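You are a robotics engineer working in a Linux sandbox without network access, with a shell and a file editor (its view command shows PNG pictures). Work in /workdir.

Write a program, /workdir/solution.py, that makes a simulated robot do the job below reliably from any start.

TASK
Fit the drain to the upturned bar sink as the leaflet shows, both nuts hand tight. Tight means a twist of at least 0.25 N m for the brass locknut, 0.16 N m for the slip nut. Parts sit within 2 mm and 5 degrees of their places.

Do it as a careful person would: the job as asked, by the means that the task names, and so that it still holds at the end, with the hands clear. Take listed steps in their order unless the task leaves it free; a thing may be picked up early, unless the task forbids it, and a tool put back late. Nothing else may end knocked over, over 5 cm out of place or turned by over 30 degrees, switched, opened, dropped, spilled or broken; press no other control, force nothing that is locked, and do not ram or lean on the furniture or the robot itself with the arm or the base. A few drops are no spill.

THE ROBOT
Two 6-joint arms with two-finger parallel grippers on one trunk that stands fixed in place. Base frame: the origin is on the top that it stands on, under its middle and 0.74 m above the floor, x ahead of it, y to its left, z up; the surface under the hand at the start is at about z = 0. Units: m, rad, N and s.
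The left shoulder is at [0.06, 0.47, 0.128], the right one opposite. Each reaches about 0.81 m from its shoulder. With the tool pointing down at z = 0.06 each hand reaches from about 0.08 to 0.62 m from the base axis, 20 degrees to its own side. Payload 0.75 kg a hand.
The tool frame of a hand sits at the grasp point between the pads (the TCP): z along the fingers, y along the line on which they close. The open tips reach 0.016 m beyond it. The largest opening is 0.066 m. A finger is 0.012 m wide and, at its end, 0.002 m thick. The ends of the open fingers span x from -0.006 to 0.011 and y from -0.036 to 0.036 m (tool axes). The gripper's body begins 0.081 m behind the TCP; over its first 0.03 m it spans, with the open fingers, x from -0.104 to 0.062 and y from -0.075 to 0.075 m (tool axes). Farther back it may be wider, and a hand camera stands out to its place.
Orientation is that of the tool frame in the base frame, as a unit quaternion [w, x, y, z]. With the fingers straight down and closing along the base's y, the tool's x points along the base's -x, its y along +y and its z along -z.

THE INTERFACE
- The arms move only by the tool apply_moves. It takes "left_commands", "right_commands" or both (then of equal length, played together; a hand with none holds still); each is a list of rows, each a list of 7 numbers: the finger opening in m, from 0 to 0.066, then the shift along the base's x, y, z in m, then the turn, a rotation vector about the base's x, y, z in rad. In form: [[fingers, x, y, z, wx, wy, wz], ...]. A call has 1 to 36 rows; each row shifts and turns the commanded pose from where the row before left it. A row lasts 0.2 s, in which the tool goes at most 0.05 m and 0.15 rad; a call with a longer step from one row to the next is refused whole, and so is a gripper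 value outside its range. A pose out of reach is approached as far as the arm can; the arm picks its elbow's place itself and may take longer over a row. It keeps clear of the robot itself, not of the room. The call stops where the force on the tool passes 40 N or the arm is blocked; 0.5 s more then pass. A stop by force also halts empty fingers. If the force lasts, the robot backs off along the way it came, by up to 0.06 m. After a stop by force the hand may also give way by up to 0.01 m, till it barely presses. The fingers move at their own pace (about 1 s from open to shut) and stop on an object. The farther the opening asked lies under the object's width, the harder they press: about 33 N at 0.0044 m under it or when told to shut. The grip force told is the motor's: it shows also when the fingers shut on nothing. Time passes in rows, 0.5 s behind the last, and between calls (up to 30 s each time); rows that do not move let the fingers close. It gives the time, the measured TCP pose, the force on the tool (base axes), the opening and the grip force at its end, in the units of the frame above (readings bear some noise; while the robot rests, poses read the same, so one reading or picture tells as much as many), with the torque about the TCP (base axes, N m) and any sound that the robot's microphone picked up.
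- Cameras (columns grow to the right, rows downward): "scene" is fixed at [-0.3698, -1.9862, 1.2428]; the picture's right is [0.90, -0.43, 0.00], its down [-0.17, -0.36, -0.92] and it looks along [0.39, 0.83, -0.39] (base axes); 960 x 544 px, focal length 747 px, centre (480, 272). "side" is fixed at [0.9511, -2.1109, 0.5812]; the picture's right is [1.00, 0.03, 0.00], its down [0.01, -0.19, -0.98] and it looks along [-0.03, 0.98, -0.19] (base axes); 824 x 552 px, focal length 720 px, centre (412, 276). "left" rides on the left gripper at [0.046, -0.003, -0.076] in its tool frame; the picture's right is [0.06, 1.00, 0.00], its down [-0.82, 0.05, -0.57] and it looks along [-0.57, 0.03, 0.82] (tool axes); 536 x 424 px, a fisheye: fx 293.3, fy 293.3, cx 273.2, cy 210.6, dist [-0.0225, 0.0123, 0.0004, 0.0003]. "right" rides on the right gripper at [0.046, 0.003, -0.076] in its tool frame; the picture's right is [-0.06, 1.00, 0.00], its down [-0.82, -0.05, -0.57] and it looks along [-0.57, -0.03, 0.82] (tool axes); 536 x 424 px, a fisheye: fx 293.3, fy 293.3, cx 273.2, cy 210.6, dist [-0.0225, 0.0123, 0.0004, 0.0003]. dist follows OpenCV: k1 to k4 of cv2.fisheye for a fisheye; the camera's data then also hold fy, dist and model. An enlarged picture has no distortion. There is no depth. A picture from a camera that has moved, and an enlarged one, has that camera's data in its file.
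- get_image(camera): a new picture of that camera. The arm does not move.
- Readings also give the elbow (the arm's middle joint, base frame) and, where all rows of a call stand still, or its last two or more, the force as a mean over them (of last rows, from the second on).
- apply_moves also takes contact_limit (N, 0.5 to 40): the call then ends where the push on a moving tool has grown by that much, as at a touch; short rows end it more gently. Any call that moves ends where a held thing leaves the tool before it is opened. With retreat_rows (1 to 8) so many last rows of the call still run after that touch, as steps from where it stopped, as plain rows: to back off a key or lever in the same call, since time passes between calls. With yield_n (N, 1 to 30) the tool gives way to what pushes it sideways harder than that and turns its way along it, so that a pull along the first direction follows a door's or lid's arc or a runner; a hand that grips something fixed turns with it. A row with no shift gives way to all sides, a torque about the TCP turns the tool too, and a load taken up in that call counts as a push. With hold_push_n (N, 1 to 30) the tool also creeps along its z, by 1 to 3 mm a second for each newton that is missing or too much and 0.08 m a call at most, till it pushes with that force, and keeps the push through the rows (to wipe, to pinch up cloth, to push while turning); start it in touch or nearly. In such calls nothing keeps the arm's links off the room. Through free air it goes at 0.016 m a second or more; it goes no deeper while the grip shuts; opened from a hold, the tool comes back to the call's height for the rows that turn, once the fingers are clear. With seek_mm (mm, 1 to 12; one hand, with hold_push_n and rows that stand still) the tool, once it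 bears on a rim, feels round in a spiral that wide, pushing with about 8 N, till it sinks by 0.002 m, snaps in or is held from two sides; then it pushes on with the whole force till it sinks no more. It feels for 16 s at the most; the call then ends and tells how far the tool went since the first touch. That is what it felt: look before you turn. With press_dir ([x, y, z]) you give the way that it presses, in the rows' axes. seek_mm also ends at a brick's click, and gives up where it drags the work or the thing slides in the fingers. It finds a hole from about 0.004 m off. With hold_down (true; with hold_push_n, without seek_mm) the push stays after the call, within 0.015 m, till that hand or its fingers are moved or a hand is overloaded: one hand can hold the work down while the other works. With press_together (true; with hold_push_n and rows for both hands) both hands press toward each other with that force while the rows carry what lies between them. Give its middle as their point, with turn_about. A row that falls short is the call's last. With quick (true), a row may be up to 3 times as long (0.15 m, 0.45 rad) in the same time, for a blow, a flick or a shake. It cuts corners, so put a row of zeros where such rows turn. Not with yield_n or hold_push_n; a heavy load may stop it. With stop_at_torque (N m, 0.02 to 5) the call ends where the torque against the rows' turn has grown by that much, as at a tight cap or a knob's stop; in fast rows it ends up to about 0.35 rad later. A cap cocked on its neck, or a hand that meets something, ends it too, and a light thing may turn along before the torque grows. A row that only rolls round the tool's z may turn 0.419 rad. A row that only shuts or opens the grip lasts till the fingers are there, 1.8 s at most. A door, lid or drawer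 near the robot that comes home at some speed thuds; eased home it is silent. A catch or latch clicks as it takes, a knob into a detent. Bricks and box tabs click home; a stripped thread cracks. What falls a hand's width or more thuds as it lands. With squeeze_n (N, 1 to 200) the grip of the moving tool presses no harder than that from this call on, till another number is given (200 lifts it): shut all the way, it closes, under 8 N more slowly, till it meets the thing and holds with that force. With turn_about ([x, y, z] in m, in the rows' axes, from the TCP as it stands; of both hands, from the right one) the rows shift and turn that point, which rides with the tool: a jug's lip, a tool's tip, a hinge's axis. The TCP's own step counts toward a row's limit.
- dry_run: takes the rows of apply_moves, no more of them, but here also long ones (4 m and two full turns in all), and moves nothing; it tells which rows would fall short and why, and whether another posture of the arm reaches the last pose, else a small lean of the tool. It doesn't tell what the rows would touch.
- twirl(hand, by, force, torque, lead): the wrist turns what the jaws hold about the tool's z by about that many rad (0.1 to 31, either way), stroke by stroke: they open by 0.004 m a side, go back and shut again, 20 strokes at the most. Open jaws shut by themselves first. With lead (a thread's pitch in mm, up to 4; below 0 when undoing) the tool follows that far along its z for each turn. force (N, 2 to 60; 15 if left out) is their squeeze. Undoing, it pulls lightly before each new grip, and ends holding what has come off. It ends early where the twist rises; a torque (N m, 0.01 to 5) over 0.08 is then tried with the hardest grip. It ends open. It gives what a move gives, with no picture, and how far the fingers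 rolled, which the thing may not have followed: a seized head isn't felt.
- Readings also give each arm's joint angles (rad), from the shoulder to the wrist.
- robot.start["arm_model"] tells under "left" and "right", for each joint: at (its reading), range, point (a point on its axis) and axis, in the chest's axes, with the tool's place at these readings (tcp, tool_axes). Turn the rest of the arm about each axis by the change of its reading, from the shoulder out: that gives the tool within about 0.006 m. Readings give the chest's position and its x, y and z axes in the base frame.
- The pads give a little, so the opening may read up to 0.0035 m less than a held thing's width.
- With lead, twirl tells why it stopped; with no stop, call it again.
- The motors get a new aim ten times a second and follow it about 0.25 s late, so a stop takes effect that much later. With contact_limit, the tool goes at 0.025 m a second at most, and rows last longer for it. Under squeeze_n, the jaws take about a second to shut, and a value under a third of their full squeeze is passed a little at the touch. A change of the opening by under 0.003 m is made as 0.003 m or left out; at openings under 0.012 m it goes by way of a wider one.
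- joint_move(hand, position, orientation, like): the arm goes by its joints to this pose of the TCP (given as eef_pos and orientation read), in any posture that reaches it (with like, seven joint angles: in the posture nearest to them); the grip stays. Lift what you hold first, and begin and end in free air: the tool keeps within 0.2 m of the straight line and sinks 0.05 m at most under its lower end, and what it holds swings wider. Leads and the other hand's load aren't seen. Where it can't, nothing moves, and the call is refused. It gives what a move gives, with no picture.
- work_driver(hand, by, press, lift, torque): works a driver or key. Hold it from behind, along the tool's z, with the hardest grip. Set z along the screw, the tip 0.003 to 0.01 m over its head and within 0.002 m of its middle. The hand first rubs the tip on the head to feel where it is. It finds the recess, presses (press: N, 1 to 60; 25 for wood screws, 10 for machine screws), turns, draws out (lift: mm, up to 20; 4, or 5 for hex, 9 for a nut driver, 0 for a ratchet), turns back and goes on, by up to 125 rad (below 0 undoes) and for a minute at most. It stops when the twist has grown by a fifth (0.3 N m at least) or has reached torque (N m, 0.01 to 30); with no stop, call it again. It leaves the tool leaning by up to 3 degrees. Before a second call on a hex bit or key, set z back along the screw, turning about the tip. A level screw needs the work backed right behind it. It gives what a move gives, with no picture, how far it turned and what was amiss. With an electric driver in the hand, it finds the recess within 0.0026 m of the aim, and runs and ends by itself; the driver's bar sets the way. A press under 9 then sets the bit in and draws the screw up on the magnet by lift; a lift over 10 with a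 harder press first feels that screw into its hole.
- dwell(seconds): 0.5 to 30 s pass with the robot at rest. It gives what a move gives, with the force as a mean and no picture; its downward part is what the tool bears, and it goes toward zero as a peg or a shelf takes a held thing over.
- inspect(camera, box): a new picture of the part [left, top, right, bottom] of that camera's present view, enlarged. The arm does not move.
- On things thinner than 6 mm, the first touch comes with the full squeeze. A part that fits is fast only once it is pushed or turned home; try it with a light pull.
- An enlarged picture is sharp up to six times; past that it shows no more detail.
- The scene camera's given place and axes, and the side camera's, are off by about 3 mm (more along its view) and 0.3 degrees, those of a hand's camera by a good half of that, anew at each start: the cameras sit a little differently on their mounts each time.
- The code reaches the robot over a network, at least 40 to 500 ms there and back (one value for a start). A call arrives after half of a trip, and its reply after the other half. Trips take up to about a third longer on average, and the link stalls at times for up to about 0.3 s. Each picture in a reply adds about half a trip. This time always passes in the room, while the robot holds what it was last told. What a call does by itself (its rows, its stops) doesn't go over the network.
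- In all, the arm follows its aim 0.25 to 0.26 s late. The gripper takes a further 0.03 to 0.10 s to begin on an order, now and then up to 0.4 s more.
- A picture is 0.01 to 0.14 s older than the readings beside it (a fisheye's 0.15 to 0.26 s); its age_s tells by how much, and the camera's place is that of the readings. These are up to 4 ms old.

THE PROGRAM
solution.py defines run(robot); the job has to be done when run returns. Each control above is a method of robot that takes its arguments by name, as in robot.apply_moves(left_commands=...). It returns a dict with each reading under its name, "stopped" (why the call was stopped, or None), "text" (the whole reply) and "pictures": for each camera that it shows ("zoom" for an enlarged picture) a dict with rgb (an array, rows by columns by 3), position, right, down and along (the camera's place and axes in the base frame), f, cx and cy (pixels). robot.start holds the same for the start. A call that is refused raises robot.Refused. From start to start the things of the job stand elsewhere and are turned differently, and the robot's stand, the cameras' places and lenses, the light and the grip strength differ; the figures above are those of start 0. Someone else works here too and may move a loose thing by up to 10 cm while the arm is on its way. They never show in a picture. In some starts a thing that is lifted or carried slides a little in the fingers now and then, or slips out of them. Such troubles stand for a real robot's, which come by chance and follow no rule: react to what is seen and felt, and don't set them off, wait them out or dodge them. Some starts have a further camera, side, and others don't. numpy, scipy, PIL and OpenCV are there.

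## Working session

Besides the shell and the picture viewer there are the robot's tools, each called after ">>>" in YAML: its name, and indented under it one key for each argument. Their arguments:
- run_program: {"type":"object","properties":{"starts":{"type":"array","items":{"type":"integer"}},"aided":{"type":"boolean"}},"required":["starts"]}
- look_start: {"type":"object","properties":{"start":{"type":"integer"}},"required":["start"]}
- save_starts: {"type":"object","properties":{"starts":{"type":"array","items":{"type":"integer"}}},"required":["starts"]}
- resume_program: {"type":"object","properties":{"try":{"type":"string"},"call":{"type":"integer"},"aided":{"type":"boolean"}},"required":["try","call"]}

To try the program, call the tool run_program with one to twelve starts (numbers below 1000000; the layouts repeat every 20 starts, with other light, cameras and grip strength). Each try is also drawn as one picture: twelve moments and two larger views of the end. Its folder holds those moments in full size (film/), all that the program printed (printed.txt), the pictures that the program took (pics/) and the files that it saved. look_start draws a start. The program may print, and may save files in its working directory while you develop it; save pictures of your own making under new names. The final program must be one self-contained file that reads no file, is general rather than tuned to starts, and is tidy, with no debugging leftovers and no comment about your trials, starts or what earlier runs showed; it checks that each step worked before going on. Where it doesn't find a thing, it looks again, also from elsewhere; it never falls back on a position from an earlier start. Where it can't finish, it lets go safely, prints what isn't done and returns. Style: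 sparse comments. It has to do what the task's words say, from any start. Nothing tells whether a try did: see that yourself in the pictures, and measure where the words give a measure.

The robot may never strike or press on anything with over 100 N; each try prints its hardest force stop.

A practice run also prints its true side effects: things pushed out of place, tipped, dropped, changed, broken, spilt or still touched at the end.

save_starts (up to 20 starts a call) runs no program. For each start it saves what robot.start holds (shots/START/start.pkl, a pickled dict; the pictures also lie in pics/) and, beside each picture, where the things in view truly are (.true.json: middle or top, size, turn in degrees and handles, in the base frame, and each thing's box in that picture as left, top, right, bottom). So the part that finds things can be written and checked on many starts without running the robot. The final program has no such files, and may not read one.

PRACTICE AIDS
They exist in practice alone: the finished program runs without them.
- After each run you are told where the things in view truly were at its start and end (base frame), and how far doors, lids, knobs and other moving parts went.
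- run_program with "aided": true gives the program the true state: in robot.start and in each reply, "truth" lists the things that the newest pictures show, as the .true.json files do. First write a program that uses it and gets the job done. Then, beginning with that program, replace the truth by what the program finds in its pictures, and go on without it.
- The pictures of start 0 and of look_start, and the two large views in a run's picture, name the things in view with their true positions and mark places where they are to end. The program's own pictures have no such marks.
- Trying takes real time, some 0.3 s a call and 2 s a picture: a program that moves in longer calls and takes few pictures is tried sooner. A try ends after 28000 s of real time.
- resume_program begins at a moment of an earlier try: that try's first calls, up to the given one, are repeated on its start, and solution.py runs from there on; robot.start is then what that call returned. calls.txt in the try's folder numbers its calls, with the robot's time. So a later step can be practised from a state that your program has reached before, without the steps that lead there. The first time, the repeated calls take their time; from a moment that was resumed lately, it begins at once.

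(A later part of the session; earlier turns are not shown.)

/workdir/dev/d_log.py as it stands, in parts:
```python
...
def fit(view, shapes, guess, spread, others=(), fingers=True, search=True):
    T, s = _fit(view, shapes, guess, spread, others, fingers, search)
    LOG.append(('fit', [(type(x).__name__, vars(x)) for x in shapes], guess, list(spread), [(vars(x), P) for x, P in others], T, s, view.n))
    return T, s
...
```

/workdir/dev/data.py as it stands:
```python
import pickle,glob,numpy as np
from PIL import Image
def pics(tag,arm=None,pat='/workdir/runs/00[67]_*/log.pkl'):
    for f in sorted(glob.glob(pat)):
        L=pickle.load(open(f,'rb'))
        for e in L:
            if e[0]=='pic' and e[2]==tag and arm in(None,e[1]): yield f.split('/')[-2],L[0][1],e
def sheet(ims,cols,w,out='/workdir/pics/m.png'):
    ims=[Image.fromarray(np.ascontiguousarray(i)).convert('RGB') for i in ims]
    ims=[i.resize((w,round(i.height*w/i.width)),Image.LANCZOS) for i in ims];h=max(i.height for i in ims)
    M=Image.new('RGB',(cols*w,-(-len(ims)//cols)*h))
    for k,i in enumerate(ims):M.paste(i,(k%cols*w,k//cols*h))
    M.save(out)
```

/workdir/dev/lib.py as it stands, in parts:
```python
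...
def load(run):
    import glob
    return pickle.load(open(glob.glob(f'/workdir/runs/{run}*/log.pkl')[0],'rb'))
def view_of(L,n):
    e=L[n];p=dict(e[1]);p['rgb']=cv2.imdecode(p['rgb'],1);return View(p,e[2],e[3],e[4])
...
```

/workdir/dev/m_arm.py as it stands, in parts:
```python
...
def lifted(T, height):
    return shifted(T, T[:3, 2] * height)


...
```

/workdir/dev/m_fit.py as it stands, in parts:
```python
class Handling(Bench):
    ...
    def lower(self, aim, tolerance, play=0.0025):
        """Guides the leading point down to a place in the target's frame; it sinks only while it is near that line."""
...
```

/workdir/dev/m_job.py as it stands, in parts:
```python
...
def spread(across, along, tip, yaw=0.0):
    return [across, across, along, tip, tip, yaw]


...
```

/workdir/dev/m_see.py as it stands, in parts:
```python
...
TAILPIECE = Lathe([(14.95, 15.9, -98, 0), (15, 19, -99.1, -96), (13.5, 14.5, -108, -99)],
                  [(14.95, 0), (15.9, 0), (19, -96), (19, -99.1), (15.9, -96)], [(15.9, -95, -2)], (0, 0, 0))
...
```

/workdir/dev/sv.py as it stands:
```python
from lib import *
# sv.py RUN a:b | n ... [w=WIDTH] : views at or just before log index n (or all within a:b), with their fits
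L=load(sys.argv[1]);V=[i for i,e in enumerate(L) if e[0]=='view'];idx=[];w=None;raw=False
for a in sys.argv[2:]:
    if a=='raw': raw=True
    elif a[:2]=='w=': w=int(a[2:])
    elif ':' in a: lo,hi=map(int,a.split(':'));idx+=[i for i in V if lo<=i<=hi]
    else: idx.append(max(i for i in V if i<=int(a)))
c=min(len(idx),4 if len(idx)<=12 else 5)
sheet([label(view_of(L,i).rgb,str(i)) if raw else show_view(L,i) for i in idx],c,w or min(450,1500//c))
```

```bash
cd /workdir/dev; cat m_fit.py
```

```text
class Handling(Bench):
    """Picking parts up and bringing them onto the drain."""

    def stance(self, hand, T, hold, rise, part=None):
        """The cost and the yaw of the best way to hold a part at T; with the part named, the fingers need room too."""
        best, own = (np.inf, 0.0), [part.name] if part else []
        for by in sorted(np.arange(-3, 3.1, 0.2), key=abs):
            cost, yaw = 0.08 * abs(by), hand.bearing(T[:3, 3]) + by
            if cost >= best[0]:
                break
            G = grip(T, hold, yaw)
            q = hand.posture(G)
            if q is None or hand.posture(shifted(G, T[:3, 2] * rise)) is None:
                continue
            cost += 0.5 * (max(0, 0.025 - self.room.clearance(hand, q, BODY, own)) / 0.017) ** 2
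            if part:
                fingers = apply(G, finger_points(part.opening))
                cost += 0.5 * (max(0, 0.006 - self.room.distance(fingers, own + ["table", "board"]).min()) / 0.005) ** 2
                cost += 30 * max(0, 0.002 - self.room.distance(fingers, own).min())
            best = min(best, (cost, yaw))
        return best

    def plan(self, part, T, goal, hands):
        """The cheapest way to take a part from T to a goal: cost, hand, hold and yaw."""
        best = (np.inf, None, None, 0.0)
        for lean, hand in product(np.arange(0, 1.01, 0.1), hands):
            cost, hold = lean + 4 * max(0, lean - part.lean), part.hold(lean)
            if cost < best[0]:
                cost += self.stance(hand, goal, hold, 0.04)[0]
            if cost < best[0]:
                here, yaw = self.stance(hand, T, hold, part.dip + 0.03, part)
                if cost + here < best[0]:
                    best = (cost + here, hand, hold, yaw)
        return best

    def free_spots(self, part):
        """Places on the board where the part could stand, those nearest to the left arm first."""
        P = apply(self.board, grid(range(-40, 101, 20), range(-60, 61, 20), [8]))
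        P = P[self.room.distance(P, [part.name, "board", "table"]) > part.shape.radius + 0.012]
        P = P[np.argsort(np.linalg.norm(P - self.left.shoulder, axis=1))]
        return [upright([x, y, self.board[2, 3] - part.shape.foot]) for x, y, _ in P]

    def goal(self, part):
        return lifted(self.sink, (self.tailpiece.rests[0] if part is self.slip_nut else 0) - part.lead[2])

    def fetch(self, part):
        """Gets a part into a hand that can fit it; where neither reaches both, the right hands it on by the board."""
        best = self.plan(part, part.pose, self.goal(part), (self.left, self.right))
        note("plan", part.name, best[0], best[1] and best[1].name, best[1] and np.degrees(np.arccos(-best[2][2, 2])), np.degrees(best[3]))
        if best[0] > part.lean + 0.3:
            onward = [(self.plan(part, T, self.goal(part), [self.left])[0], T) for T in self.free_spots(part)[:12]]
            cost, spot = min(onward, key=lambda way: way[0], default=(np.inf, None))
            first = self.plan(part, part.pose, spot, [self.right]) if cost < np.inf else (np.inf,)
            note("relay", cost, first[0], None if spot is None else spot[:3, 3] * 1e3)
            if 0.15 + cost + first[0] < best[0]:
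                self.pick(part, *first[1:])
                self.set_down(spot)
                best = self.plan(part, part.pose, self.goal(part), (self.left, self.right))
        if best[1] is None:
            raise Failed(f"the {part.name} is out of reach")
        self.pick(part, *best[1:])

    def sight(self, part, across=0.003):
        T, support = self.refit(part, part.zoom(self.hand, part.pose), part.pose, across, 0.003)
        note("  sight", support, T[:3, 3] * 1e3, np.degrees(tilt(T)), "err", err(part, T), "F", self.hand.force)
        if support < 0.32:
            self.mark(part, None)
            raise Failed(f"the {part.name} is not where it was")
        self.mark(part, T)
        return T

    def descend(self, goal, axis, touch=9.0):
        """Down to a pose in short steps, or until the tool bears on something."""
        hand = self.hand
        free = min(hand.force[2], 6.0)
        for _ in range(12):
            left = (hand.pose[:3, 3] - goal[:3, 3]) @ axis
            if left < 0.0008 or hand.force[2] > free + touch:
                break
            hand.line(shifted(goal, axis * max(0, left - max(0.004, left / 3))), step=0.003)
        note("  down", twist(hand.pose, goal)[:3] * 1e3, hand.force)

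    def pick(self, part, hand, hold, yaw):
        self.use(hand).fingers(part.opening)
        T = part.pose
        self.travel(grip(lifted(T, part.dip + 0.03), hold, yaw))
        self.mark(part, fit(hand.look(), [part.shape], T, spread(0.006, 0.004, 0.02), self.around(part))[0])
        for height in (part.dip + 0.015, part.dip + 0.005, part.dip / 2)[:3 if part.dip > 0.02 else 2]:
            hand.line(grip(lifted(self.sight(part), height), hold, yaw), step=0.006)
        T = self.sight(part, 0.002)
        self.descend(grip(T, hold, yaw), T[:3, 2])
        T = self.sight(part, 0.002)
        off = twist(hand.pose, grip(T, hold, yaw))[:3]
        note("  off", off @ hand.pose[:3, :3] * 1e3, off * 1e3)
        down = off @ T[:3, 2] < -0.0015 and hand.force[2] < 10
        if down or np.linalg.norm(np.cross(off, T[:3, 2])) > 0.002:
            hand.nudge(off if down else off - T[:3, 2] * (off @ T[:3, 2]), hold[:3, 3])
        hand.fingers(0.0, part.squeeze)
        if abs(hand.width - part.width) > 0.004:
            note("  width", hand.width * 1e3)
            hand.fingers(part.opening)
            self.mark(part, None)
            raise Failed(f"the fingers missed the {part.name}")
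        self.held, self.hold = part, hold_of(hand.pose, T)
        self.mark(part, None)
        hand.line(shifted(hand.pose, T[:3, 2] * 0.035), step=0.008)
        self.see_held()

    def see_held(self, view=None, others=()):
        """Where the part sits in the fingers now."""
        part, hand = self.held, self.hand
        if hand.width < part.width * 0.4:
            raise Failed(f"the {part.name} has slipped out")
        close = view is not None
        view = view or part.zoom(hand, hand.pose @ self.hold)
        guess = hand.pose @ self.hold
        T, support = fit(view, [part.shape], guess, spread(0.001, 0.001, 0.02) if close else spread(0.002, 0.003, 0.05), others)
        if support < 0.55:
            U, share = fit(view, [part.shape], guess, spread(0.003, part.dip / 4 + 0.002, 0.15), others)
            if share > support + 0.05:
                T, support = U, share
        if not close: note("  held", support, hold_of(hand.pose, T)[:3, 3] * 1e3, np.degrees(np.arcsin(hold_of(hand.pose, T)[:2, 2])), hand.width * 1e3)
        self.part_support = support
        if support < 0.33:
            raise Failed(f"the {part.name} is not to be seen in the fingers")
        self.hold = hold_of(hand.pose, T)

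    def let_go(self):
        part, hand = self.held, self.hand
        self.mark(part, hand.pose @ self.hold)
        self.held = None
        hand.fingers(0.016 if part.wall else part.opening)
        self.withdraw()

    def set_down(self, spot):
        yaw = self.stance(self.hand, spot, self.hold, 0.03, self.held)[1]
        self.travel(grip(lifted(spot, 0.03), self.hold, yaw))
        self.hand.line(grip(lifted(spot, 0.012), self.hold, yaw), step=0.005)
        self.descend(grip(spot, self.hold, yaw), UP, 6.0)
        self.let_go()

    def lead(self):
        """The point that goes first, in the tool's frame."""
        return apply(self.hold, self.held.lead) if self.held else 0.016 * UP

    def compare(self):
        """The leading point in the frame of what it goes onto, both from one picture."""
        hand = self.hand
        if self.held is self.slip_nut:
            view = hand.look(apply(hand.pose @ self.hold, -0.02 * UP), 0.05)
            self.see_held(view, [(TAILPIECE, self.target)])
            self.target, support = fit(view, [TAILPIECE], self.target, spread(0.002, 0.002, 0.015), self.around(self.tailpiece))
            if np.linalg.norm((self.target - self.tailpiece.pose)[:2, 3]) > 0.009:
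                raise Failed("the tailpiece gives way")
        else:
            view = hand.look(apply(self.target, -0.01 * UP), 0.06 if self.held else 0.075)
            if self.held:
                self.see_held(view, [(SHANK, self.target)])
            self.target, support = self.fit_sink(view, self.target, spread(0.002, 0.0012, 0.01, 0.012))
        E = inverse(self.target) @ hand.pose
        note("  rel", apply(E, self.lead()) * 1e3, np.degrees((E @ self.hold if self.held else E)[:2, 2]), self.part_support if self.held else '', support, "H", self.lead() * 1e3, "S", self.target[:3, 3] * 1e3, deg(self.target[:3, :3])[:2], "F", hand.force)
        if support < 0.3:
            raise Failed("the drain is not to be seen")
        return apply(E, self.lead())

    def nudge(self, by):
        self.hand.nudge(self.target[:3, :3] @ by, self.lead())
        return self.compare()

    def lower(self, aim, tolerance, play=0.0025):
        """Guides the leading point down to a place in the target's frame; it sinks only while it is near that line."""
        at, stuck = self.compare(), 0
        for _ in range(20):
            off = aim - at
            aside = np.hypot(*off[:2])
            if aside < tolerance and -0.0012 < off[2] < 0.004:
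                return at
            if aside > 0.015 or stuck == 3:
                break
            if off[2] < 0.004:
                off[2] = np.clip(0.8 * off[2], -0.006, 0) if aside < play else 0
            last, at = at, self.nudge(off * min(1, 0.007 / np.linalg.norm(off)))
            if off[2] < -0.0025:
                stuck = stuck + 1 if at[2] > last[2] - 0.0007 else 0
        raise Failed(f"the {self.hand.name} hand does not get down to its place")

    def skew(self):
        return angle((self.hand.pose @ self.hold)[:3, 2], self.target[:3, 2])

    def insert(self, lead_in, depth):
        """Into a close fit: the part is tipped, its low edge goes in first, and that draws the rest to the middle."""
        for _ in range(5):
            at = self.lower(0.0022 * lead_in + 0.003 * UP, 0.0008, 0.002)
            at = self.nudge(-0.0008 * lead_in - 0.0015 * UP - at)
            for _ in range(8):
                if at[2] < 0.001 - depth or self.skew() > 0.22:
                    break
                last, at = at, self.nudge(np.r_[-0.5 * at[:2], max(-0.003 if at[2] > -0.004 else -0.005, -depth - at[2])])
                if at[2] > last[2] - 0.0005:
                    break
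            note("  IN?", self.skew(), at * 1e3)
            if at[2] + 0.0165 * self.skew() < -0.0018:
                return
            self.nudge(0.0022 * lead_in + 0.007 * UP - at)
            if self.skew() > 0.18:
                break
        raise Failed(f"the {self.held.name} does not go in")

    def put(self, part):
        hand, goal = self.hand, self.goal(part)
        cost, yaw = self.stance(hand, goal, self.hold, 0.04)
        if cost > 2:
            raise Failed(f"the {part.name} sits badly in the fingers")
        side = turn(UP * yaw)[:, 1]
        tipped = turn(np.cross(UP, side) * part.tip)

        def over(target, height):
            R = tipped @ target[:3, :3]
            return grip(frame(R, apply(target, UP * height) - R @ part.lead), self.hold, yaw)

        self.travel(over(lifted(goal, part.lead[2]), 0.04))
        self.see_held()
        if part is self.slip_nut:
            self.target = fit(hand.look(), [TAILPIECE], self.tailpiece.pose, spread(0.004, 0.003, 0.03), self.around(self.tailpiece))[0]
            self.mark(self.tailpiece, self.target)
        else:
            self.target = self.find_sink()
        self.compare()
        hand.line(over(self.target, 0.028 if part is self.slip_nut else 0.02), step=0.004)
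        snapshot(self, part.name[:4] + "_over")
        side = side @ self.target[:3, :3]
        if part is self.gasket:
            tips = apply(inverse(self.hold), grid((-2.3, 8.3), [0], [16]))[:, 2].min()
            self.lower(0.0005 * side + UP * max(0.002, 0.004 + part.shape.foot - tips), 0.0007)
        elif part is self.tailpiece:
            self.insert(-side, 0.007)
        elif part is self.slip_nut:
            self.insert(side, 0.014)
        else:
            self.lower(-0.013 * UP, 0.0007)
        snapshot(self, part.name[:4] + "_down")
        self.let_go()
        self.mark(part, None)
```

```bash
cd /workdir/dev; cat m_top.py d_log.py full.py st.sh
```

```text
class Job(Handling):
    """The steps of the leaflet."""

    def postures(self, part):
        """The ways in which a part may come to rest on the drain, in groups that one picture shows."""
        def cocked(height):
            return [frame(turn(way), height * UP) for way in circle(6) * 0.37]

        flat = [upright(height * UP) for height in part.rests]
        if part in (self.gasket, self.washer):
            return [flat + cocked(-0.027) + cocked(-0.01)]
        return [flat, [upright(0.103 * UP)] + cocked(0.098)] if part is self.slip_nut else [flat]

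    def on_drain(self, part, guesses):
        """How a part sits on the drain, in the sink's frame; None if it isn't seen there."""
        S = self.find_sink()
        view = self.hand.look(apply(S @ guesses[0], UP * part.shape.foot / 2), max(0.055, -0.65 * part.shape.foot))
        if guesses[0][2, 3] + part.shape.foot < 0.01:
            S = self.fit_sink(view, S, spread(0.001, 0.001, 0.005, 0.005))[0]
        others = [(SHANK, S)] + [(other.shape, lifted(S, height)) for other, height in self.stack.items()]
        fits = [fit(view, [part.shape], S @ E, spread(0.0015, 0.003, 0.1) if tilt(E) else spread(0.001, 0.003, 0.04), others)
                for E in guesses]
        T, support = max(fits, key=lambda found: found[1])
        E, shows = inverse(S) @ T, part.stands_out(view, T, others)
        note("  on drain", part.name, support, shows, E[:3, 3] * 1e3, np.degrees(E[:2, 2]), np.array([f[1] for f in fits]) * 100, tr(part.name))
        score = (support + shows) / 2 if part is self.tailpiece else support + 0.3 * shows
        return E if score > 0.52 and np.hypot(*E[:2, 3]) < 0.009 else None

    def settle(self, part):
        """Checks whether a part is on the drain, and helps it down where it has caught."""
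        self.use(self.left if part.seat else self.hand).fingers(OPEN)
        for guesses, yaw in product(self.postures(part), (0.0, 0.9, -0.9)):
            middle = max(0, guesses[0][2, 3] + part.shape.foot / 2)
            self.face(apply(self.sink, UP * middle), 0.11, yaw, 0.7 if self.tailpiece in self.stack and middle < 0.02 else 0.55)
            E = self.on_drain(part, guesses)
            if E is not None:
                break
        else:
            return False
        if part in (self.gasket, self.washer) and (tilt(E) > 0.1 or E[2, 3] > part.rests[0] + 0.004):
            self.unhang(E)
        elif part is self.slip_nut and E[2, 3] > 0.05:
            self.mark(part, self.sink @ E)
        else:
            self.stack[part] = E[2, 3] if part.seat else part.rests[0]
            self.mark_sink(self.sink)
            self.misses = 0
            snapshot(self, part.name[:4] + "_on")
        return True

    def come_over(self, yaw, opening, height):
        """The left hand upright over the drain, its fingertips on either side of it at a height."""
        hand = self.use(self.left)
        hand.fingers(opening)
        self.travel(hand.nearest(frame(pointing(yaw), apply(self.sink, 0.045 * UP)))[0])
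        self.target = self.find_sink()
        for tips in (0.012, height):
            R = swing(UP, self.target[:3, 2]) @ pointing(yaw)
            hand.line(frame(R, apply(self.target, (tips + 0.016) * UP)), step=0.004)
            self.compare()

    def unhang(self, E):
        """Runs a fingertip down over the high side of a ring that has cocked on the shank, drawing it off its ledge."""
        high, facing = -unit(E[:3, 2] * [1, 1, 0]), self.left.bearing(self.sink[:3, 3])
        way = self.sink[:3, :3] @ high
        self.come_over(facing + (np.arctan2(way[1], way[0]) - facing) % np.pi - np.pi / 2, 0.051, -0.003)
        at = self.lower(-0.01 * UP - 0.0008 * high, 0.0007)
        for _ in range(12):
            if at[2] > -0.032 and self.hand.force[2] < 16:
                aside = high * np.interp(at[2], [-0.019, -0.014], [0.0016, -0.0008])
                at = self.nudge(np.r_[0.8 * (aside - at)[:2], -0.003])
                note("    ring", tr("gasket"))
        self.withdraw()

    def see_nut(self, part):
        """Sights the drain and a nut on it, and notes how far down the nut has come."""
        view = self.hand.look(apply(self.target, UP * (self.stack[part] - 0.01)), 0.075)
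        S, support = self.fit_sink(view, self.target, spread(0.002, 0.0015, 0.012, 0.015))
        others = [(SHANK, S)] + [(other.shape, lifted(S, z)) for other, z in self.stack.items() if other is not part]
        T, share = fit(view, [part.shape], lifted(S, self.stack[part] - 0.0005), spread(0.0007, 0.002, 0.01), others)
        E = inverse(S) @ T
        note("  nut", E[:3, 3] * 1e3, share, support, "S", S[:3, 3] * 1e3, "miss", (T[:3, 3] - apply(self.hand.pose, 0.016 * UP if part is self.locknut else part.hold(0.62)[:3, 3])) * 1e3, tr(part.name) and (tr(part.name)[1][1], TRUTH[part.name.split()[-1]]['yaw'], tr("sink")[0][:2]))
        if min(support, share) < 0.3:
            raise Failed(f"the {part.name} is not to be seen on the drain")
        self.target, self.stack[part] = S, E[2, 3]
        return T[:3, 3]

    def clasp(self, part, squeeze):
        self.hand.fingers(0.0, squeeze)
        if abs(self.hand.width - part.width) > 0.005:
            raise Failed(f"the fingers missed the {part.name}")

    def twist_felt(self, part):
        """The steady torque with which a nut resists being screwed down."""
        self.hand.rows(np.zeros((3, 6)))
        note("   felt", self.hand.torque[2], self.hand.width * 1e3)
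        if abs(self.hand.width - part.width) > 0.005:
            raise Failed(f"the fingers have slid off the {part.name}")
        return self.hand.torque[2]

    def tighten_locknut(self):
        """Rolls the locknut down from above, slowly enough to feel it meet its seat."""
        part, hand = self.locknut, self.left
        self.come_over(hand.bearing(self.sink[:3, 3]), OPEN, self.stack[part] + 0.006)
        for _ in range(12):
            hand.roll(hand.q[5] - 2.8)
            self.see_nut(part)
            self.lower(UP * (self.stack[part] - 0.008), 0.0012)
            self.clasp(part, 30)
            with suppress(Stopped):
                for _ in range(3):
                    if self.twist_felt(part) < 0.25:
                        hand.roll(1.7, 0.05, stop_at_torque=0.3)
            if hand.reply["stopped"] or self.twist_felt(part) > 0.2:
                for _ in range(7):
                    if self.twist_felt(part) > 0.5:
                        return
                    hand.roll(0.025)
            hand.fingers(OPEN)
            self.lower(UP * (self.stack[part] - 0.008), 0.002)
        raise Failed("the locknut does not get tight")

    def tighten_slip_nut(self):
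        """Swings the leaning hand round the tube. Swings with open fingers first learn the way and the idle torque."""
        part, hand = self.slip_nut, self.use(self.left)
        hold, facing = part.hold(part.lean), hand.bearing(self.sink[:3, 3])
        hand.fingers(OPEN)
        self.travel(lifted(grip(part.pose, hold, facing), -0.08))
        self.target = self.find_sink()
        for back in (0.04, 0.015, 0.0):
            hand.line(lifted(grip(lifted(self.target, self.stack[part]), hold, facing), -back), step=0.005)
            nut = self.see_nut(part)
        yaws = np.r_[np.linspace(-0.7, 1.4, 4), np.linspace(1.05, -1.4, 8)]
        places, idle = np.tile(nut, (12, 1)), np.zeros(12)

        def go(*stops, further=0.0):
            hand.line(*[grip(upright(places[k]), hold, facing + yaws[k] - further) for k in stops], blind=True)

        def miss():
            return self.see_nut(part) - apply(hand.pose, hold[:3, 3])

        for first in (2, 0, 0):
            worst = 0.0
            for k in range(first, 12):
                go(k)
                idle[k], off = hand.torque[2], miss()
                places[k:] += off
                worst = max(worst, np.linalg.norm(off) * (k > 3))
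            if worst < 0.002:
                break
        for _ in range(24):
            go(0, 1, 2, 3)
            for _ in range(4):
                off = miss()
                if np.linalg.norm(off * [1, 1, 0.6]) < 0.0013:
                    break
                places += off
                go(2, 3)
            self.clasp(part, 13)
            for k in range(4, 12):
                go(k)
                note("   swung", hand.torque[2] - idle[k], hand.force)
                if hand.torque[2] - idle[k] > 0.18 and self.stack[part] < part.seat + 0.004:
                    self.clasp(part, 28)
                    for further in np.arange(1, 7) * 0.03:
                        if self.twist_felt(part) - idle[k] > 0.4:
                            return
                        go(k, further=further)
                    break
            hand.fingers(OPEN)
        raise Failed("the slip nut does not get tight")

    def tighten(self, part):
        if part is self.locknut:
            self.tighten_locknut()
        else:
            self.tighten_slip_nut()
        self.hand.fingers(OPEN)
        self.see_nut(part)
        self.withdraw()
        if abs(self.stack[part] - part.seat) > 0.0035:
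            raise Failed(f"the {part.name} is tight, but not at its seat")
        self.tight.append(part)
        snapshot(self, part.name[:4] + "_tight")

    def undone(self):
        return [part for part in self.parts if part not in self.stack or part.seat and part not in self.tight]

    def step(self, part):
        if self.held and (self.held is not part or self.misses >= 2):
            self.put_back()
        elif self.held:
            self.put(part)
        elif part in self.stack:
            self.tighten(part)
        elif part.pose is not None:
            self.fetch(part)
        elif not self.unchecked(part) or not self.settle(part):
            self.search(part)

    def put_back(self):
        spots = [T for T in self.free_spots(self.held) if self.stance(self.hand, T, self.hold, 0.03, self.held)[0] < 2]
        if not spots:
            raise Failed(f"there is no place to put the {self.held.name} down")
        self.set_down(spots[0])
        self.misses = 0

    def recover(self, part):
        """Gets the hand clear after a failed step, and drops what is no longer sure."""
        hand = self.hand
        if self.held and hand.width < 0.4 * self.held.width:
            self.held.last, self.held = hand.pose[:3, 3], None
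        self.misses += self.held is not None
        if not self.held and hand.opening == 0:
            hand.fingers(OPEN)
        doubted = [part]
        if part is self.slip_nut and self.misses != 1 and np.linalg.norm((hand.pose - self.sink)[:2, 3]) < 0.06:
            doubted.append(self.tailpiece)
        for other in doubted:
            if self.stack.pop(other, None) is not None:
                self.mark(other, None)
        if hand.pose[2, 3] < 0.3:
            self.withdraw()

    def work(self):
        patience = dict.fromkeys(self.parts, 36)
        while self.undone() and patience[self.undone()[0]] > 0:
            part = self.undone()[0]
            patience[part] -= 1
            try:
                if self.board is None:
                    self.prepare()
                    snapshot(self, "prep")
                self.step(part)
            except Failed as reason:
                print(f"Trying again: {reason}.")
                note("FAILED", reason)
                patience[part] -= 10 * isinstance(reason, Lost)
                with suppress(Failed):
                    self.recover(part)

    def finish(self):
        for step in (self.put_back, self.let_go):
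            if self.held:
                with suppress(Failed):
                    step()
        with suppress(Failed):
            self.park()
        for part in self.undone():
            print(f"Not done: the {part.name} is not {'tight' if part in self.stack else 'fitted'}.")


import pickle, time
np.set_printoptions(precision=1, suppress=True, linewidth=250)
LOG, TRUTH, TEXT, STATE = [], {}, [], dict(calls=0, t=0)
def truth_of(reply):
    return {t['name'].split()[-1]: t for t in reply.get('truth', [])}
def note(*a):
    TEXT.append(f"[{STATE['calls']} L{len(LOG)} {STATE['t']:.0f}s] " + ' '.join(f'{x:.2f}' if isinstance(x, float) else str(x) for x in a))
class Spy:
    def __init__(self, robot):
        self.robot, self.start, self.Refused = robot, robot.start, robot.Refused
        TRUTH.update(truth_of(robot.start))
        for h in ('left', 'right'):
            if h not in self.start['pictures']:
                r = robot.get_image(camera=h); self.start['pictures'][h] = r['pictures'][h]; TRUTH.update(truth_of(r))
    def __getattr__(self, name):
        f = getattr(self.robot, name)
        def g(**k):
            r = f(**k)
            TRUTH.update(truth_of(r)); STATE['calls'] += 1; STATE['t'] = r.get('time_s', STATE['t'])
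            LOG.append(('call', name, k, {a: b for a, b in r.items() if a not in ('pictures', 'truth')}))
            if r.get('stopped'): note('STOP', r['stopped'])
            return r
        return g
_fit = fit
def fit(view, shapes, guess, spread, others=(), fingers=True, search=True):
    T, s = _fit(view, shapes, guess, spread, others, fingers, search)
    LOG.append(('fit', [(type(x).__name__, vars(x)) for x in shapes], guess, list(spread), [(vars(x), P) for x, P in others], T, s, view.n))
    return T, s
_view = View.__init__
def _init(self, picture, tool, mount, width):
    _view(self, picture, tool, mount, width)
    self.n = len(LOG)
    p = dict(picture); p['rgb'] = cv2.imencode('.jpg', picture['rgb'], [cv2.IMWRITE_JPEG_QUALITY, 97, cv2.IMWRITE_JPEG_SAMPLING_FACTOR, cv2.IMWRITE_JPEG_SAMPLING_FACTOR_444])[1]
    LOG.append(('view', p, tool.copy(), mount.copy(), width, dict(TRUTH)))
View.__init__ = _init
def deg(R): return np.degrees(turn_of(R))
def tr(name):
    t = TRUTH.get(name.split()[-1]); return t and (t['centre'], t['foot_top_z'], t['tilt'])
def err(part, T):
    t = TRUTH.get(part.name.split()[-1])
    return t and ((apply(T, UP * part.shape.foot / 2) - t['centre']) * 1e3, t['tilt'])
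def main(job):
    def run(robot):
        t0 = time.time()
        try: job(Spy(robot))
        except Failed as e: print('FAILED', e)
        finally:
            pickle.dump(LOG, open('log.pkl', 'wb')); open('trace.txt', 'w').write('\n'.join(TEXT) + '\n')
            print('real', round(time.time() - t0), 'cpu', round(time.process_time()), 'pictures', sum(e[0] == 'view' for e in LOG))
    return run
import io, base64, zlib
class _P(pickle.Pickler):
    def persistent_id(self, o):
        if isinstance(o, Spy): return 'robot'
        if isinstance(o, (type, Lathe, Flat)):
            for k, v in list(globals().items()):
                if v is o and k[0] != '_' and getattr(o, '__module__', '') == _P.__module__: return k
def snapshot(b, name):
    for h in (b.left, b.right):
        h.reply = {k: v for k, v in h.reply.items() if k not in ('pictures', 'truth', 'arm_model')}
        h.lens.rgb = h.lens.log = None
    f = io.BytesIO(); _P(f).dump((b, dict(TRUTH)))
    open(f'snap_{name}.txt', 'w').write(f"{STATE['calls']} " + base64.b64encode(zlib.compress(f.getvalue())).decode())
    note('SNAP', name, STATE['calls'])
def restore(robot):
    class U(pickle.Unpickler):
        def persistent_load(self, k): return robot if k == 'robot' else globals()[k]
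    n, data = SNAP.split()
    b, t = U(io.BytesIO(zlib.decompress(base64.b64decode(data)))).load()
    for h in (b.left, b.right): h.__dict__.setdefault('goal', h.q)
    TRUTH.update({**t, **TRUTH}); STATE['calls'] += int(n)
    return b


def job(robot):
    b = restore(robot) if 'SNAP' in globals() else Job(robot)
    b.work(); b.finish()
    note('END', [tr(p.name) for p in b.parts], tr('sink'))
run = main(job)
#!/bin/bash
# st.sh RUN : short account of each start
cd /workdir/dev; python3 mv.py $1 4 | sed 's/\(bo\|le\)@[^]]*\] *//g' > /tmp/mv.txt
for r in ../runs/$1_*; do n=$(basename $r); grep -A2 -x $n /tmp/mv.txt | tr -s ' \n' ' '; echo; t=$r/trace.txt
echo "   drain: $(grep 'on drain' $t | sed 's/slip nut/slip/' | awk '{printf "%s %s/%s%s ", substr($6,1,4),$7,$8,($NF=="0)"?"":"^" $NF)}')"
echo "   sinkmin $(grep '] sink' $t | awk '{print $5}' | sort -n | head -3 | tr '\n' ' ') ins $(grep -c 'IN?' $t) relay $(grep -c relay $t) lock $(grep -B6 'SNAP lock_tight' $t | grep felt | tail -2 | awk '{printf "%s ",$5}') slip $(grep -B6 'SNAP slip_tight' $t | grep felt | tail -2 | awk '{printf "%s ",$5}') fric $(grep -o 'friction \[.*' $t | head -1 | cut -c10-)"
grep -E "FAILED|STOP" $t | grep -v "torque grew" | cut -c1-120 | head -12 | sed 's/^/   /'; done
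```

```bash
cd /workdir/dev; grep -nE "^\[(3[0-4][0-9]) " ../runs/068_start14/trace.txt | cut -c1-220 | head -60; echo ......; grep -nE "^\[(4[5-9][0-9]) " ../runs/068_start14/trace.txt | cut -c1-220 | head -60
```

```text
161:[301 L613 434s]    felt 0.24 54.90
162:[303 L615 436s]    felt 0.45 54.90
163:[305 L617 438s]    felt 0.51 54.90
164:[307 L622 439s]   nut [ -1.5   0.1 -24.9] 0.87 0.66 S [356.4 136.3 149.5] miss [-3.2 -0.7  5.8] (0.126, 112.0, [0.351, 0.141])
165:[308 L623 441s] SNAP lock_tight 308
166:[308 L623 441s] plan tailpiece 1.33 left 51.57 -68.30
167:[308 L623 441s] relay 0.43 0.02 [357.5 -61.7 120. ]
168:[314 L633 456s]   sight 0.48 [ 448.4 -122.3  107.1] 0.27 err (array([ 6.1, -2.3, -4.9]), 0) F [ -9.8 -10.4  -3.6]
169:[316 L637 457s]   sight 0.54 [ 448.4 -122.5  107.3] 0.20 err (array([ 6.2, -2.5, -4.7]), 0) F [2.2 1.9 4.4]
170:[318 L641 459s]   sight 0.58 [ 448.4 -122.8  107.7] 0.15 err (array([ 6.3, -2.7, -4.3]), 0) F [12.5 10.9  3.1]
171:[320 L645 461s]   sight 0.52 [ 448.  -122.4  107.7] 0.19 err (array([ 5.9, -2.5, -4.3]), 0) F [3.  2.4 3.2]
172:[325 L650 468s]   down [0.1 0.2 1.1] [3.4 3.6 3.3]
173:[326 L653 468s]   sight 0.57 [ 448.1 -122.7  107.5] 0.24 err (array([ 5.9, -2.7, -4.5]), 0) F [3.4 3.6 3.3]
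174:[326 L653 468s]   off [-0.3  0.1 -0.8] [0.1 0.3 0.8]
175:[329 L659 471s]   held 0.19 [  2.9   1.3 -44.1] [-1.   0.4] 30.40
176:[329 L659 471s] FAILED the tailpiece is not to be seen in the fingers
177:[330 L660 473s] FAILED the tailpiece sits badly in the fingers
178:[333 L663 480s]   down [ -2.   -3.9 -31.9] [ 0.4  2.6 20.2]
179:[335 L665 483s] plan tailpiece 0.50 left 28.65 -60.63
180:[340 L674 493s]   sight 0.12 [359.5 -69.3 155.2] 1.40 err (array([ 9.5, -6.5, 35.2]), 0) F [-7.  11.3 -3.2]
181:[340 L674 493s] FAILED the tailpiece is not where it was
182:[346 L684 504s] spot tailpiece 0.67 0.54 0.85 [357.5 -61.8 116.8] 0.21 err (array([ 6.3,  0.2, -3.2]), 0)
183:[346 L684 504s] plan tailpiece 0.43 left 22.92 -37.88
......
233:[451 L904 630s]   rel [ 1.1  1.9 13.7] [4.4 4.1] 0.63 0.67 H [0.8 0.2 2.2] S [360.  138.3 250.2] [0.2 0.1] F [ 3.6 -3.9  1.8]
234:[453 L909 632s]   rel [1.1 2.  8. ] [4.3 4.4] 0.64 0.70 H [0.8 0.2 2.2] S [359.9 137.6 250.1] [0.4 0.2] F [ 4.5 -4.6  4.7]
235:[455 L914 634s]   rel [0.6 1.9 0.3] [2.1 7.3] 0.68 0.72 H [2.1 0.3 3.7] S [359.7 137.6 250.1] [0.4 0.2] F [ 5.5 -6.2  2.7]
236:[457 L919 635s]   rel [0.6 2.  0.2] [1.8 7.4] 0.68 0.73 H [2.1 0.3 3.7] S [359.9 137.8 250.1] [0.3 0.2] F [ 4.  -3.6  1.9]
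237:[459 L924 636s]   rel [0.7 1.8 0.3] [0.3 8. ] 0.67 0.67 H [2.1 0.3 3.8] S [361.5 137.2 250.7] [0.6 1.1] F [ 5.3 -5.3  3.8]
238:[461 L929 637s]   rel [0.6 1.9 0.5] [0.2 8. ] 0.68 0.64 H [2.1 0.3 3.8] S [361.8 137.1 250.7] [0.6 1.1] F [ 3.3 -2.8  3.1]
239:[463 L934 638s]   rel [0.7 1.8 0.5] [-0.2  7.9] 0.70 0.68 H [2.1 0.3 3.8] S [362.2 137.6 250.8] [0.5 1.4] F [ 1.3 -1.7  1.7]
240:[465 L939 639s]   rel [ 0.6  0.7 -0.1] [-3.   8.3] 0.66 0.60 H [2.2 0.2 3.8] S [364.8 137.3 250.8] [0.6 2.9] F [ 5.  -5.5  3.9]
241:[467 L944 641s]   rel [ 0.6  0.7 -0.4] [-4.2  7.3] 0.66 0.63 H [2.2 0.2 3.8] S [365.9 138.6 251.1] [-0.2  3.6] F [-0.5  1.3 -2.9]
242:[469 L949 642s]   rel [ 0.5  0.7 -0.1] [-4.2  7.3] 0.68 0.63 H [2.2 0.2 3.8] S [365.9 138.6 251. ] [-0.2  3.6] F [ 0.2 -0.4 -1.4]
243:[471 L954 643s]   rel [ 0.5  1.  -0.3] [-5.2  6.3] 0.65 0.64 H [2.2 0.2 3.8] S [367.3 139.8 251.2] [-0.7  4.3] F [-0.8  0.7 -3. ]
244:[473 L959 644s]   rel [ 0.4  1.1 -0.2] [-5.9  6.4] 0.67 0.65 H [2.2 0.2 3.8] S [368.1 139.5 251.5] [-0.6  4.7] F [ 3.9 -5.5  3. ]
245:[475 L964 645s] FAILED the tailpiece gives way
246:[478 L969 649s]   held 0.58 [2.  0.2 1.2] [-11.5  -0.3] 48.60
247:[480 L976 649s]   rel [-1.3  2.8 41.3] [4.2 5.9] 0.62 0.70 H [2.5 0.2 3.9] S [359.4 137.2 250.1] [ 0.1 -0.1] F [ 1.  -0.4  3. ]
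248:[481 L977 651s] SNAP slip_over 481
249:[482 L981 651s]   rel [-0.3  0.9 27.4] [5.4 4.7] 0.64 0.75 H [2.5 0.2 3.9] S [359.6 137.  249.8] [0.2 0. ] F [-3.   3.7 -3.1]
250:[484 L986 652s]   rel [ 1.3  1.6 26.6] [5.1 4.5] 0.64 0.80 H [2.5 0.2 3.9] S [359.4 137.4 250.3] [ 0.2 -0. ] F [-2.1  2.4 -0.3]
251:[486 L991 654s]   rel [ 2.6  1.5 21. ] [4.9 4.1] 0.65 0.76 H [2.5 0.2 3.9] S [359.4 137.3 250.4] [ 0.1 -0. ] F [-1.2  2.5  0. ]
252:[488 L996 656s]   rel [ 0.8  1.8 14.4] [5.7 3.8] 0.66 0.73 H [2.5 0.2 3.9] S [359.5 137.3 250.1] [0.1 0. ] F [ 2.2 -2.4  3.8]
253:[490 L1001 658s]   rel [1.1 1.5 6.9] [5.8 3.8] 0.66 0.80 H [2.5 0.3 3.9] S [359.7 137.  250. ] [0.2 0. ] F [ 2.7 -2.3  4.1]
254:[492 L1006 659s]   rel [1.9 1.4 4.4] [6.  3.7] 0.67 0.77 H [2.4 0.3 4. ] S [359.2 137.2 250.4] [ 0.2 -0.1] F [ 2.1 -2.3  4.3]
255:[494 L1011 660s]   rel [2.1 1.3 2.6] [6.1 3.6] 0.70 0.75 H [2.4 0.3 4. ] S [358.9 137.4 250.5] [ 0.1 -0.2] F [ 2.1 -1.4  4.2]
256:[496 L1016 662s]   rel [-1.1  0.  -1.4] [6.6 4.5] 0.63 0.79 H [2.5 0.3 4. ] S [359.1 136.7 250.1] [0.3 0. ] F [-0.4 -0.9  1.4]
257:[498 L1021 663s]   rel [-1.1 -0.  -2.9] [6.8 4.7] 0.57 0.84 H [2.6 0.3 4. ] S [359.2 136.8 250. ] [ 0.3 -0.1] F [-0.6  0.1  1.4]
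```

```bash
cd /workdir/dev; python3 sv.py 068_start14 651 656 672 2>&1 | tail -5; python3 - <<'E'
import pickle
L=pickle.load(open('../runs/068_start14/log.pkl','rb'))
for i in range(648,676):
    e=L[i]
    if e[0]=='call':
        r=e[3]; print(i,e[1],{k:(len(v) if k.endswith('commands') else v) for k,v in e[2].items()}, r.get('right_eef_pos'), r.get('right_gripper_width'), r.get('right_finger_force'), r.get('right_force'), r.get('stopped'), [l for l in r['text'].split('\n') if 'sound' in l.lower()])
    elif e[0]=='view': print(i,'view', {k:(v['centre'],v['tilt']) for k,v in e[5].items() if k=='tailpiece'})
    else: print(i,'fit',round(e[6],2), e[5][:3,3].round(4))
E
```

```text
648 apply_moves {'right_commands': 3} [0.4433, -0.1175, 0.0723] 0.0499 0.0 [-2.1, -0.7, 1.9] None []
649 apply_moves {'right_commands': 3} [0.4441, -0.1182, 0.0664] 0.0499 0.0 [3.4, 3.6, 3.3] None []
650 inspect {'camera': 'right', 'box': [68, 1, 478, 411]} None None None None None []
651 view {'tailpiece': ([0.442, -0.12, 0.058], 0)}
652 fit 0.57 [ 0.4481 -0.1227  0.1075]
653 apply_moves {'right_commands': 1, 'squeeze_n': 25} [0.4442, -0.1184, 0.0662] 0.0307 22.5 [-5.2, -5.7, 0.7] None []
654 apply_moves {'right_commands': 6} [0.444, -0.1194, 0.098] 0.0304 21.3 [-1.0, 0.4, -6.1] None []
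655 inspect {'camera': 'right', 'box': [69, 1, 479, 411]} None None None None None []
656 view {'tailpiece': ([0.443, -0.12, 0.058], 1)}
657 fit 0.19 [ 0.4476 -0.1224  0.1386]
658 fit 0.21 [ 0.4463 -0.1201  0.1385]
659 apply_moves {'right_commands': 8} [0.4439, -0.1201, 0.1827] 0.0304 21.3 [-13.5, -11.9, -7.0] None []
660 apply_moves {'right_commands': 11} [0.4023, -0.1588, 0.2614] 0.0304 20.4 [13.3, 11.3, 7.1] None []
661 apply_moves {'right_commands': 7} [0.3502, -0.0618, 0.1129] 0.0304 20.7 [1.9, 2.1, 3.3] None []
662 apply_moves {'right_commands': 6} [0.3553, -0.0549, 0.1104] 0.0304 20.8 [0.4, 2.6, 20.2] None []
663 apply_moves {'right_commands': 1, 'squeeze_n': 200} [0.3531, -0.0575, 0.0907] 0.0502 0.0 [1.7, 2.1, 3.0] None []
664 apply_moves {'right_commands': 8} [0.3533, -0.0583, 0.1543] 0.0502 0.1 [-1.4, 0.5, -4.7] None []
665 apply_moves {'right_commands': 19} [0.298, -0.4684, 0.2906] 0.0502 0.1 [7.5, 1.2, 6.4] None []
666 apply_moves {'left_commands': 1, 'squeeze_n': 200} [0.2979, -0.4684, 0.2904] 0.0502 0.1 [7.6, 1.0, 5.5] None []
667 apply_moves {'left_commands': 19} [0.2975, -0.4686, 0.2901] 0.0502 0.2 [4.3, 0.6, 3.4] None []
668 get_image {'camera': 'left'} None None None None None []
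669 view {'tailpiece': ([0.351, -0.062, 0.066], 0)}
670 fit 0.14 [ 0.3603 -0.0662  0.1587]
671 inspect {'camera': 'left', 'box': [135, 1, 390, 256]} None None None None None []
672 view {'tailpiece': ([0.351, -0.062, 0.066], 0)}
673 fit 0.12 [ 0.3595 -0.0693  0.1552]
674 apply_moves {'left_commands': 9} [0.2973, -0.4685, 0.2902] 0.0502 0.0 [4.8, 0.9, 1.9] None []
675 apply_moves {'left_commands': 16} [0.2971, -0.4686, 0.2902] 0.0502 0.0 [4.4, -0.2, 1.9] None []
```

```bash
cd /workdir/dev; cat fp.py | head -40; cat sv.py | head -50; cat ed.py
```

```text
from lib import *
import re,glob
from multiprocessing import Pool
P=dict(gasket=(GASKET,(-0.0414,-0.0175)),washer=(WASHER,(-0.039,-0.019)),locknut=(LOCKNUT,(-0.017,-0.024,-0.009)),tailpiece=(TAILPIECE,(.1,)),slip=(SLIP_NUT,(.016,.01)))
N=list(P)
def test(v,S,k):
    shape,rests=P[N[k]];G=[upright(UP*h) for h in rests]
    if k<2: G+=[frame(turn(w),-.027*UP) for w in circle(6)*.35]
    others=[(SHANK,S)]+[(P[n][0],lifted(S,P[n][1][0] if n!='locknut' else -.025)) for n in N[:k]]
    T,s=max([fit(v,[shape],S@E,spread(.001,.003,.1 if tilt(E) else .04),others) for E in G],key=lambda f:f[1])
    return '%s %.2f/%.2f'%(N[k][:4],s,stands_out(v,BORE if k==3 else shape,T,others))
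def one(run):
    L=load(run);yes=[];no=[];last=None
    for l in open(f'/workdir/runs/{run}/trace.txt'):
        n=int(re.search(r' L(\d+)',l)[1]) if l[0]=='[' else 0
        if '] sink' in l and last is None and n>25 and 'None' not in l:
            last=1;no.append(test(view_of(L,L[n-1][7]),L[n-1][5],0))
        m=re.search(r'on drain (\w+)',l)
        if not m: continue
        k=N.index(m[1]);i=L[n-1][7];v=view_of(L,i);S=L[i+1][5]
        if len(yes)>8: break
        yes.append(test(v,S,k))
        if k<4 and l.strip().endswith(' 0)'): no.append(test(v,S,k+1))
    return run,yes,no
if __name__=='__main__':
    for r,y,n in Pool(2).map(one,[r.split('/')[-1] for a in sys.argv[1:] for r in sorted(glob.glob(f'/workdir/runs/{a}*'))]):
        print(r,'YES',*y,'\n      NO',*n)
from lib import *
# sv.py RUN a:b | n ... [w=WIDTH] : views at or just before log index n (or all within a:b), with their fits
L=load(sys.argv[1]);V=[i for i,e in enumerate(L) if e[0]=='view'];idx=[];w=None;raw=False
for a in sys.argv[2:]:
    if a=='raw': raw=True
    elif a[:2]=='w=': w=int(a[2:])
    elif ':' in a: lo,hi=map(int,a.split(':'));idx+=[i for i in V if lo<=i<=hi]
    else: idx.append(max(i for i in V if i<=int(a)))
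c=min(len(idx),4 if len(idx)<=12 else 5)
sheet([label(view_of(L,i).rgb,str(i)) if raw else show_view(L,i) for i in idx],c,w or min(450,1500//c))
def sub(f,a,b):
    s=open(f).read();assert s.count(a)==1,(f,a,s.count(a));open(f,'w').write(s.replace(a,b))
def cut(f,a,b,new):
    s=open(f).read();i=s.index(a);j=s.index(b,i);open(f,'w').write(s[:i]+new+s[j:])
```

View /workdir/pics/m.png

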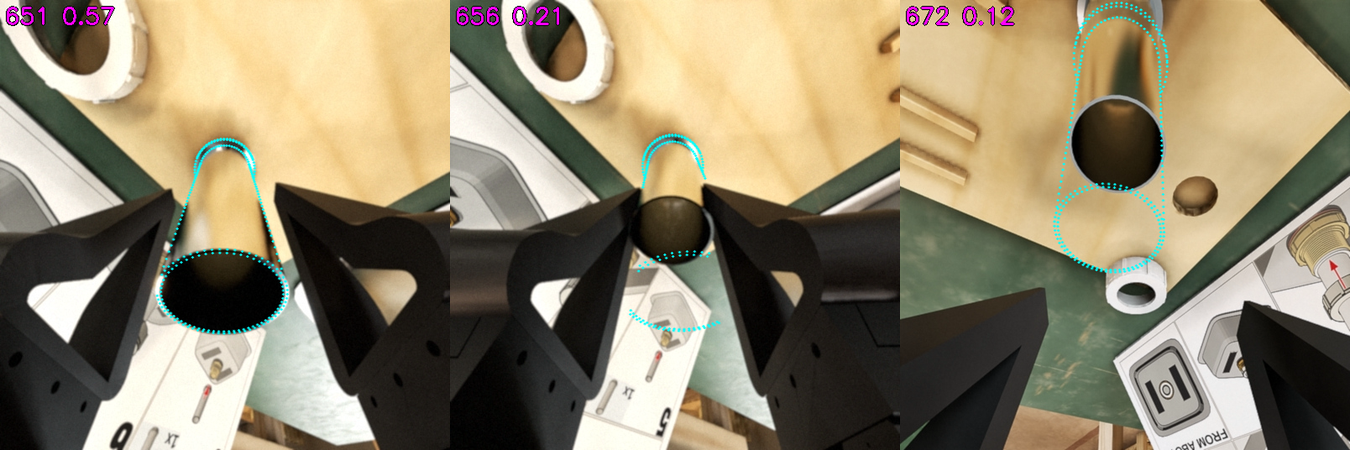

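```bash
cd /workdir/dev; cat > t4.py <<'E'
from lib import *
L=load('068_start14'); v=view_of(L,656); g=L[657][2]
for d in np.arange(0,0.05,0.012):
    T,s=fit(v,[TAILPIECE],lifted(g,-d),spread(.002,.005,.05)); T2,s2=fit(v,[TAILPIECE],lifted(g,-d),spread(.003,.017,.15))
    print(round(d,3),round(s,2),T[:3,3].round(4),round(s2,2),T2[:3,3].round(4))
import glob,re
for r in sorted(glob.glob('../runs/068_*')):
    print(r[-11:], [l.split('held')[1].split('[')[0].strip()+'/'+l.split()[-1] for l in open(r+'/trace.txt') if ' held ' in l])
E
python3 t4.py
```

```text
0.0 0.2 [ 0.45 -0.12  0.14] 0.21 [ 0.45 -0.12  0.14]
0.012 0.54 [ 0.45 -0.12  0.11] 0.53 [ 0.45 -0.12  0.11]
0.024 0.53 [ 0.45 -0.12  0.11] 0.53 [ 0.45 -0.12  0.11]
0.036 0.53 [ 0.45 -0.12  0.11] 0.53 [ 0.45 -0.12  0.11]
0.048 0.54 [ 0.45 -0.12  0.11] 0.53 [ 0.45 -0.12  0.11]
068_start14 ['0.87/5.70', '0.87/5.70', '0.77/58.00', '0.75/57.50', '0.64/57.50', '0.69/58.50', '0.73/59.00', '0.73/56.40', '0.19/30.40', '0.76/30.20', '0.77/30.20', '0.57/49.10', '0.58/48.90', '0.59/48.90', '0.58/48.60']
068_start21 ['0.77/5.50', '0.77/5.50', '0.83/58.90', '0.75/58.60', '0.78/57.40', '0.77/54.80', '0.63/30.20', '0.79/30.20', '0.58/49.90', '0.59/49.90']
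068_start22 ['0.76/5.80', '0.69/5.60', '0.79/59.20', '0.75/59.20', '0.65/58.00', '0.76/57.40', '0.70/30.80', '0.79/30.80', '0.63/50.20', '0.72/49.90']
068_start23 ['0.72/5.70', '0.77/5.70', '0.56/57.50', '0.60/57.30', '0.74/57.10', 'thing left the tool; the commanded pose is now the measured one/one', 'thing left the tool; the commanded pose is now the measured one/one', '0.74/58.20', '0.70/57.30', '0.71/57.30', '0.61/30.20', '0.59/30.00', '0.53/49.60', '0.63/49.60', '0.60/49.60', '0.61/48.70']
068_start24 ['0.79/5.00', '0.71/5.00', '0.72/57.80', '0.74/57.80', '0.73/57.10', '0.75/57.10', '0.58/30.00', '0.67/30.00', '0.56/50.20', '0.64/50.20']
068_start28 ['0.76/5.70', '0.75/5.70', '0.83/59.10', '0.72/59.10', '0.67/57.00', '0.74/57.00', '0.71/30.00', '0.72/30.00', '0.63/50.20', '0.61/50.20']
068_start29 ['0.86/5.70', '0.82/5.70', '0.61/58.00', '0.64/58.00', '0.80/58.00', '0.85/58.00', '0.65/30.90', '0.73/30.90', '0.61/48.50', '0.66/49.10', '0.63/49.10']
068_start30 ['0.69/5.50', '0.73/5.50', '0.61/57.60', '0.56/57.60', '0.78/57.10', '0.68/57.10', '0.69/30.00', '0.75/30.00', '0.68/49.90', '0.66/50.40', '0.65/50.40']
068_start34 ['0.84/5.70', '0.76/5.70', '0.80/58.20', '0.77/58.20', '0.61/58.20', '0.73/58.80', 'thing left the tool; the commanded pose is now the measured one/one', 'thing left the tool; the commanded pose is now the measured one/one', '0.71/57.00', '0.72/57.00', '0.72/30.90', '0.45/30.30', '0.55/30.30', '0.66/49.20', '0.65/48.90', '0.49/48.90']
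068_start38 ['0.87/5.20', '0.81/4.90', '0.52/58.60', '0.49/58.00', '0.71/57.10', '0.73/55.10', '0.64/31.00', '0.60/31.00', '0.68/48.70', '0.67/49.60', '0.62/49.60']
068_start39 ['0.88/5.80', '0.84/5.80', '0.52/58.80', '0.48/58.80', '0.78/56.80', '0.80/56.40', '0.78/56.40', '0.74/30.90', '0.72/30.90', '0.69/49.30', '0.61/49.30']
068_start43 ['0.76/5.70', '0.79/5.70', '0.53/57.30', '0.55/57.30', '0.81/57.10', '0.82/57.10', '0.70/30.20', '0.76/30.20', '0.71/50.00', '0.73/48.90', '0.66/48.90']
```

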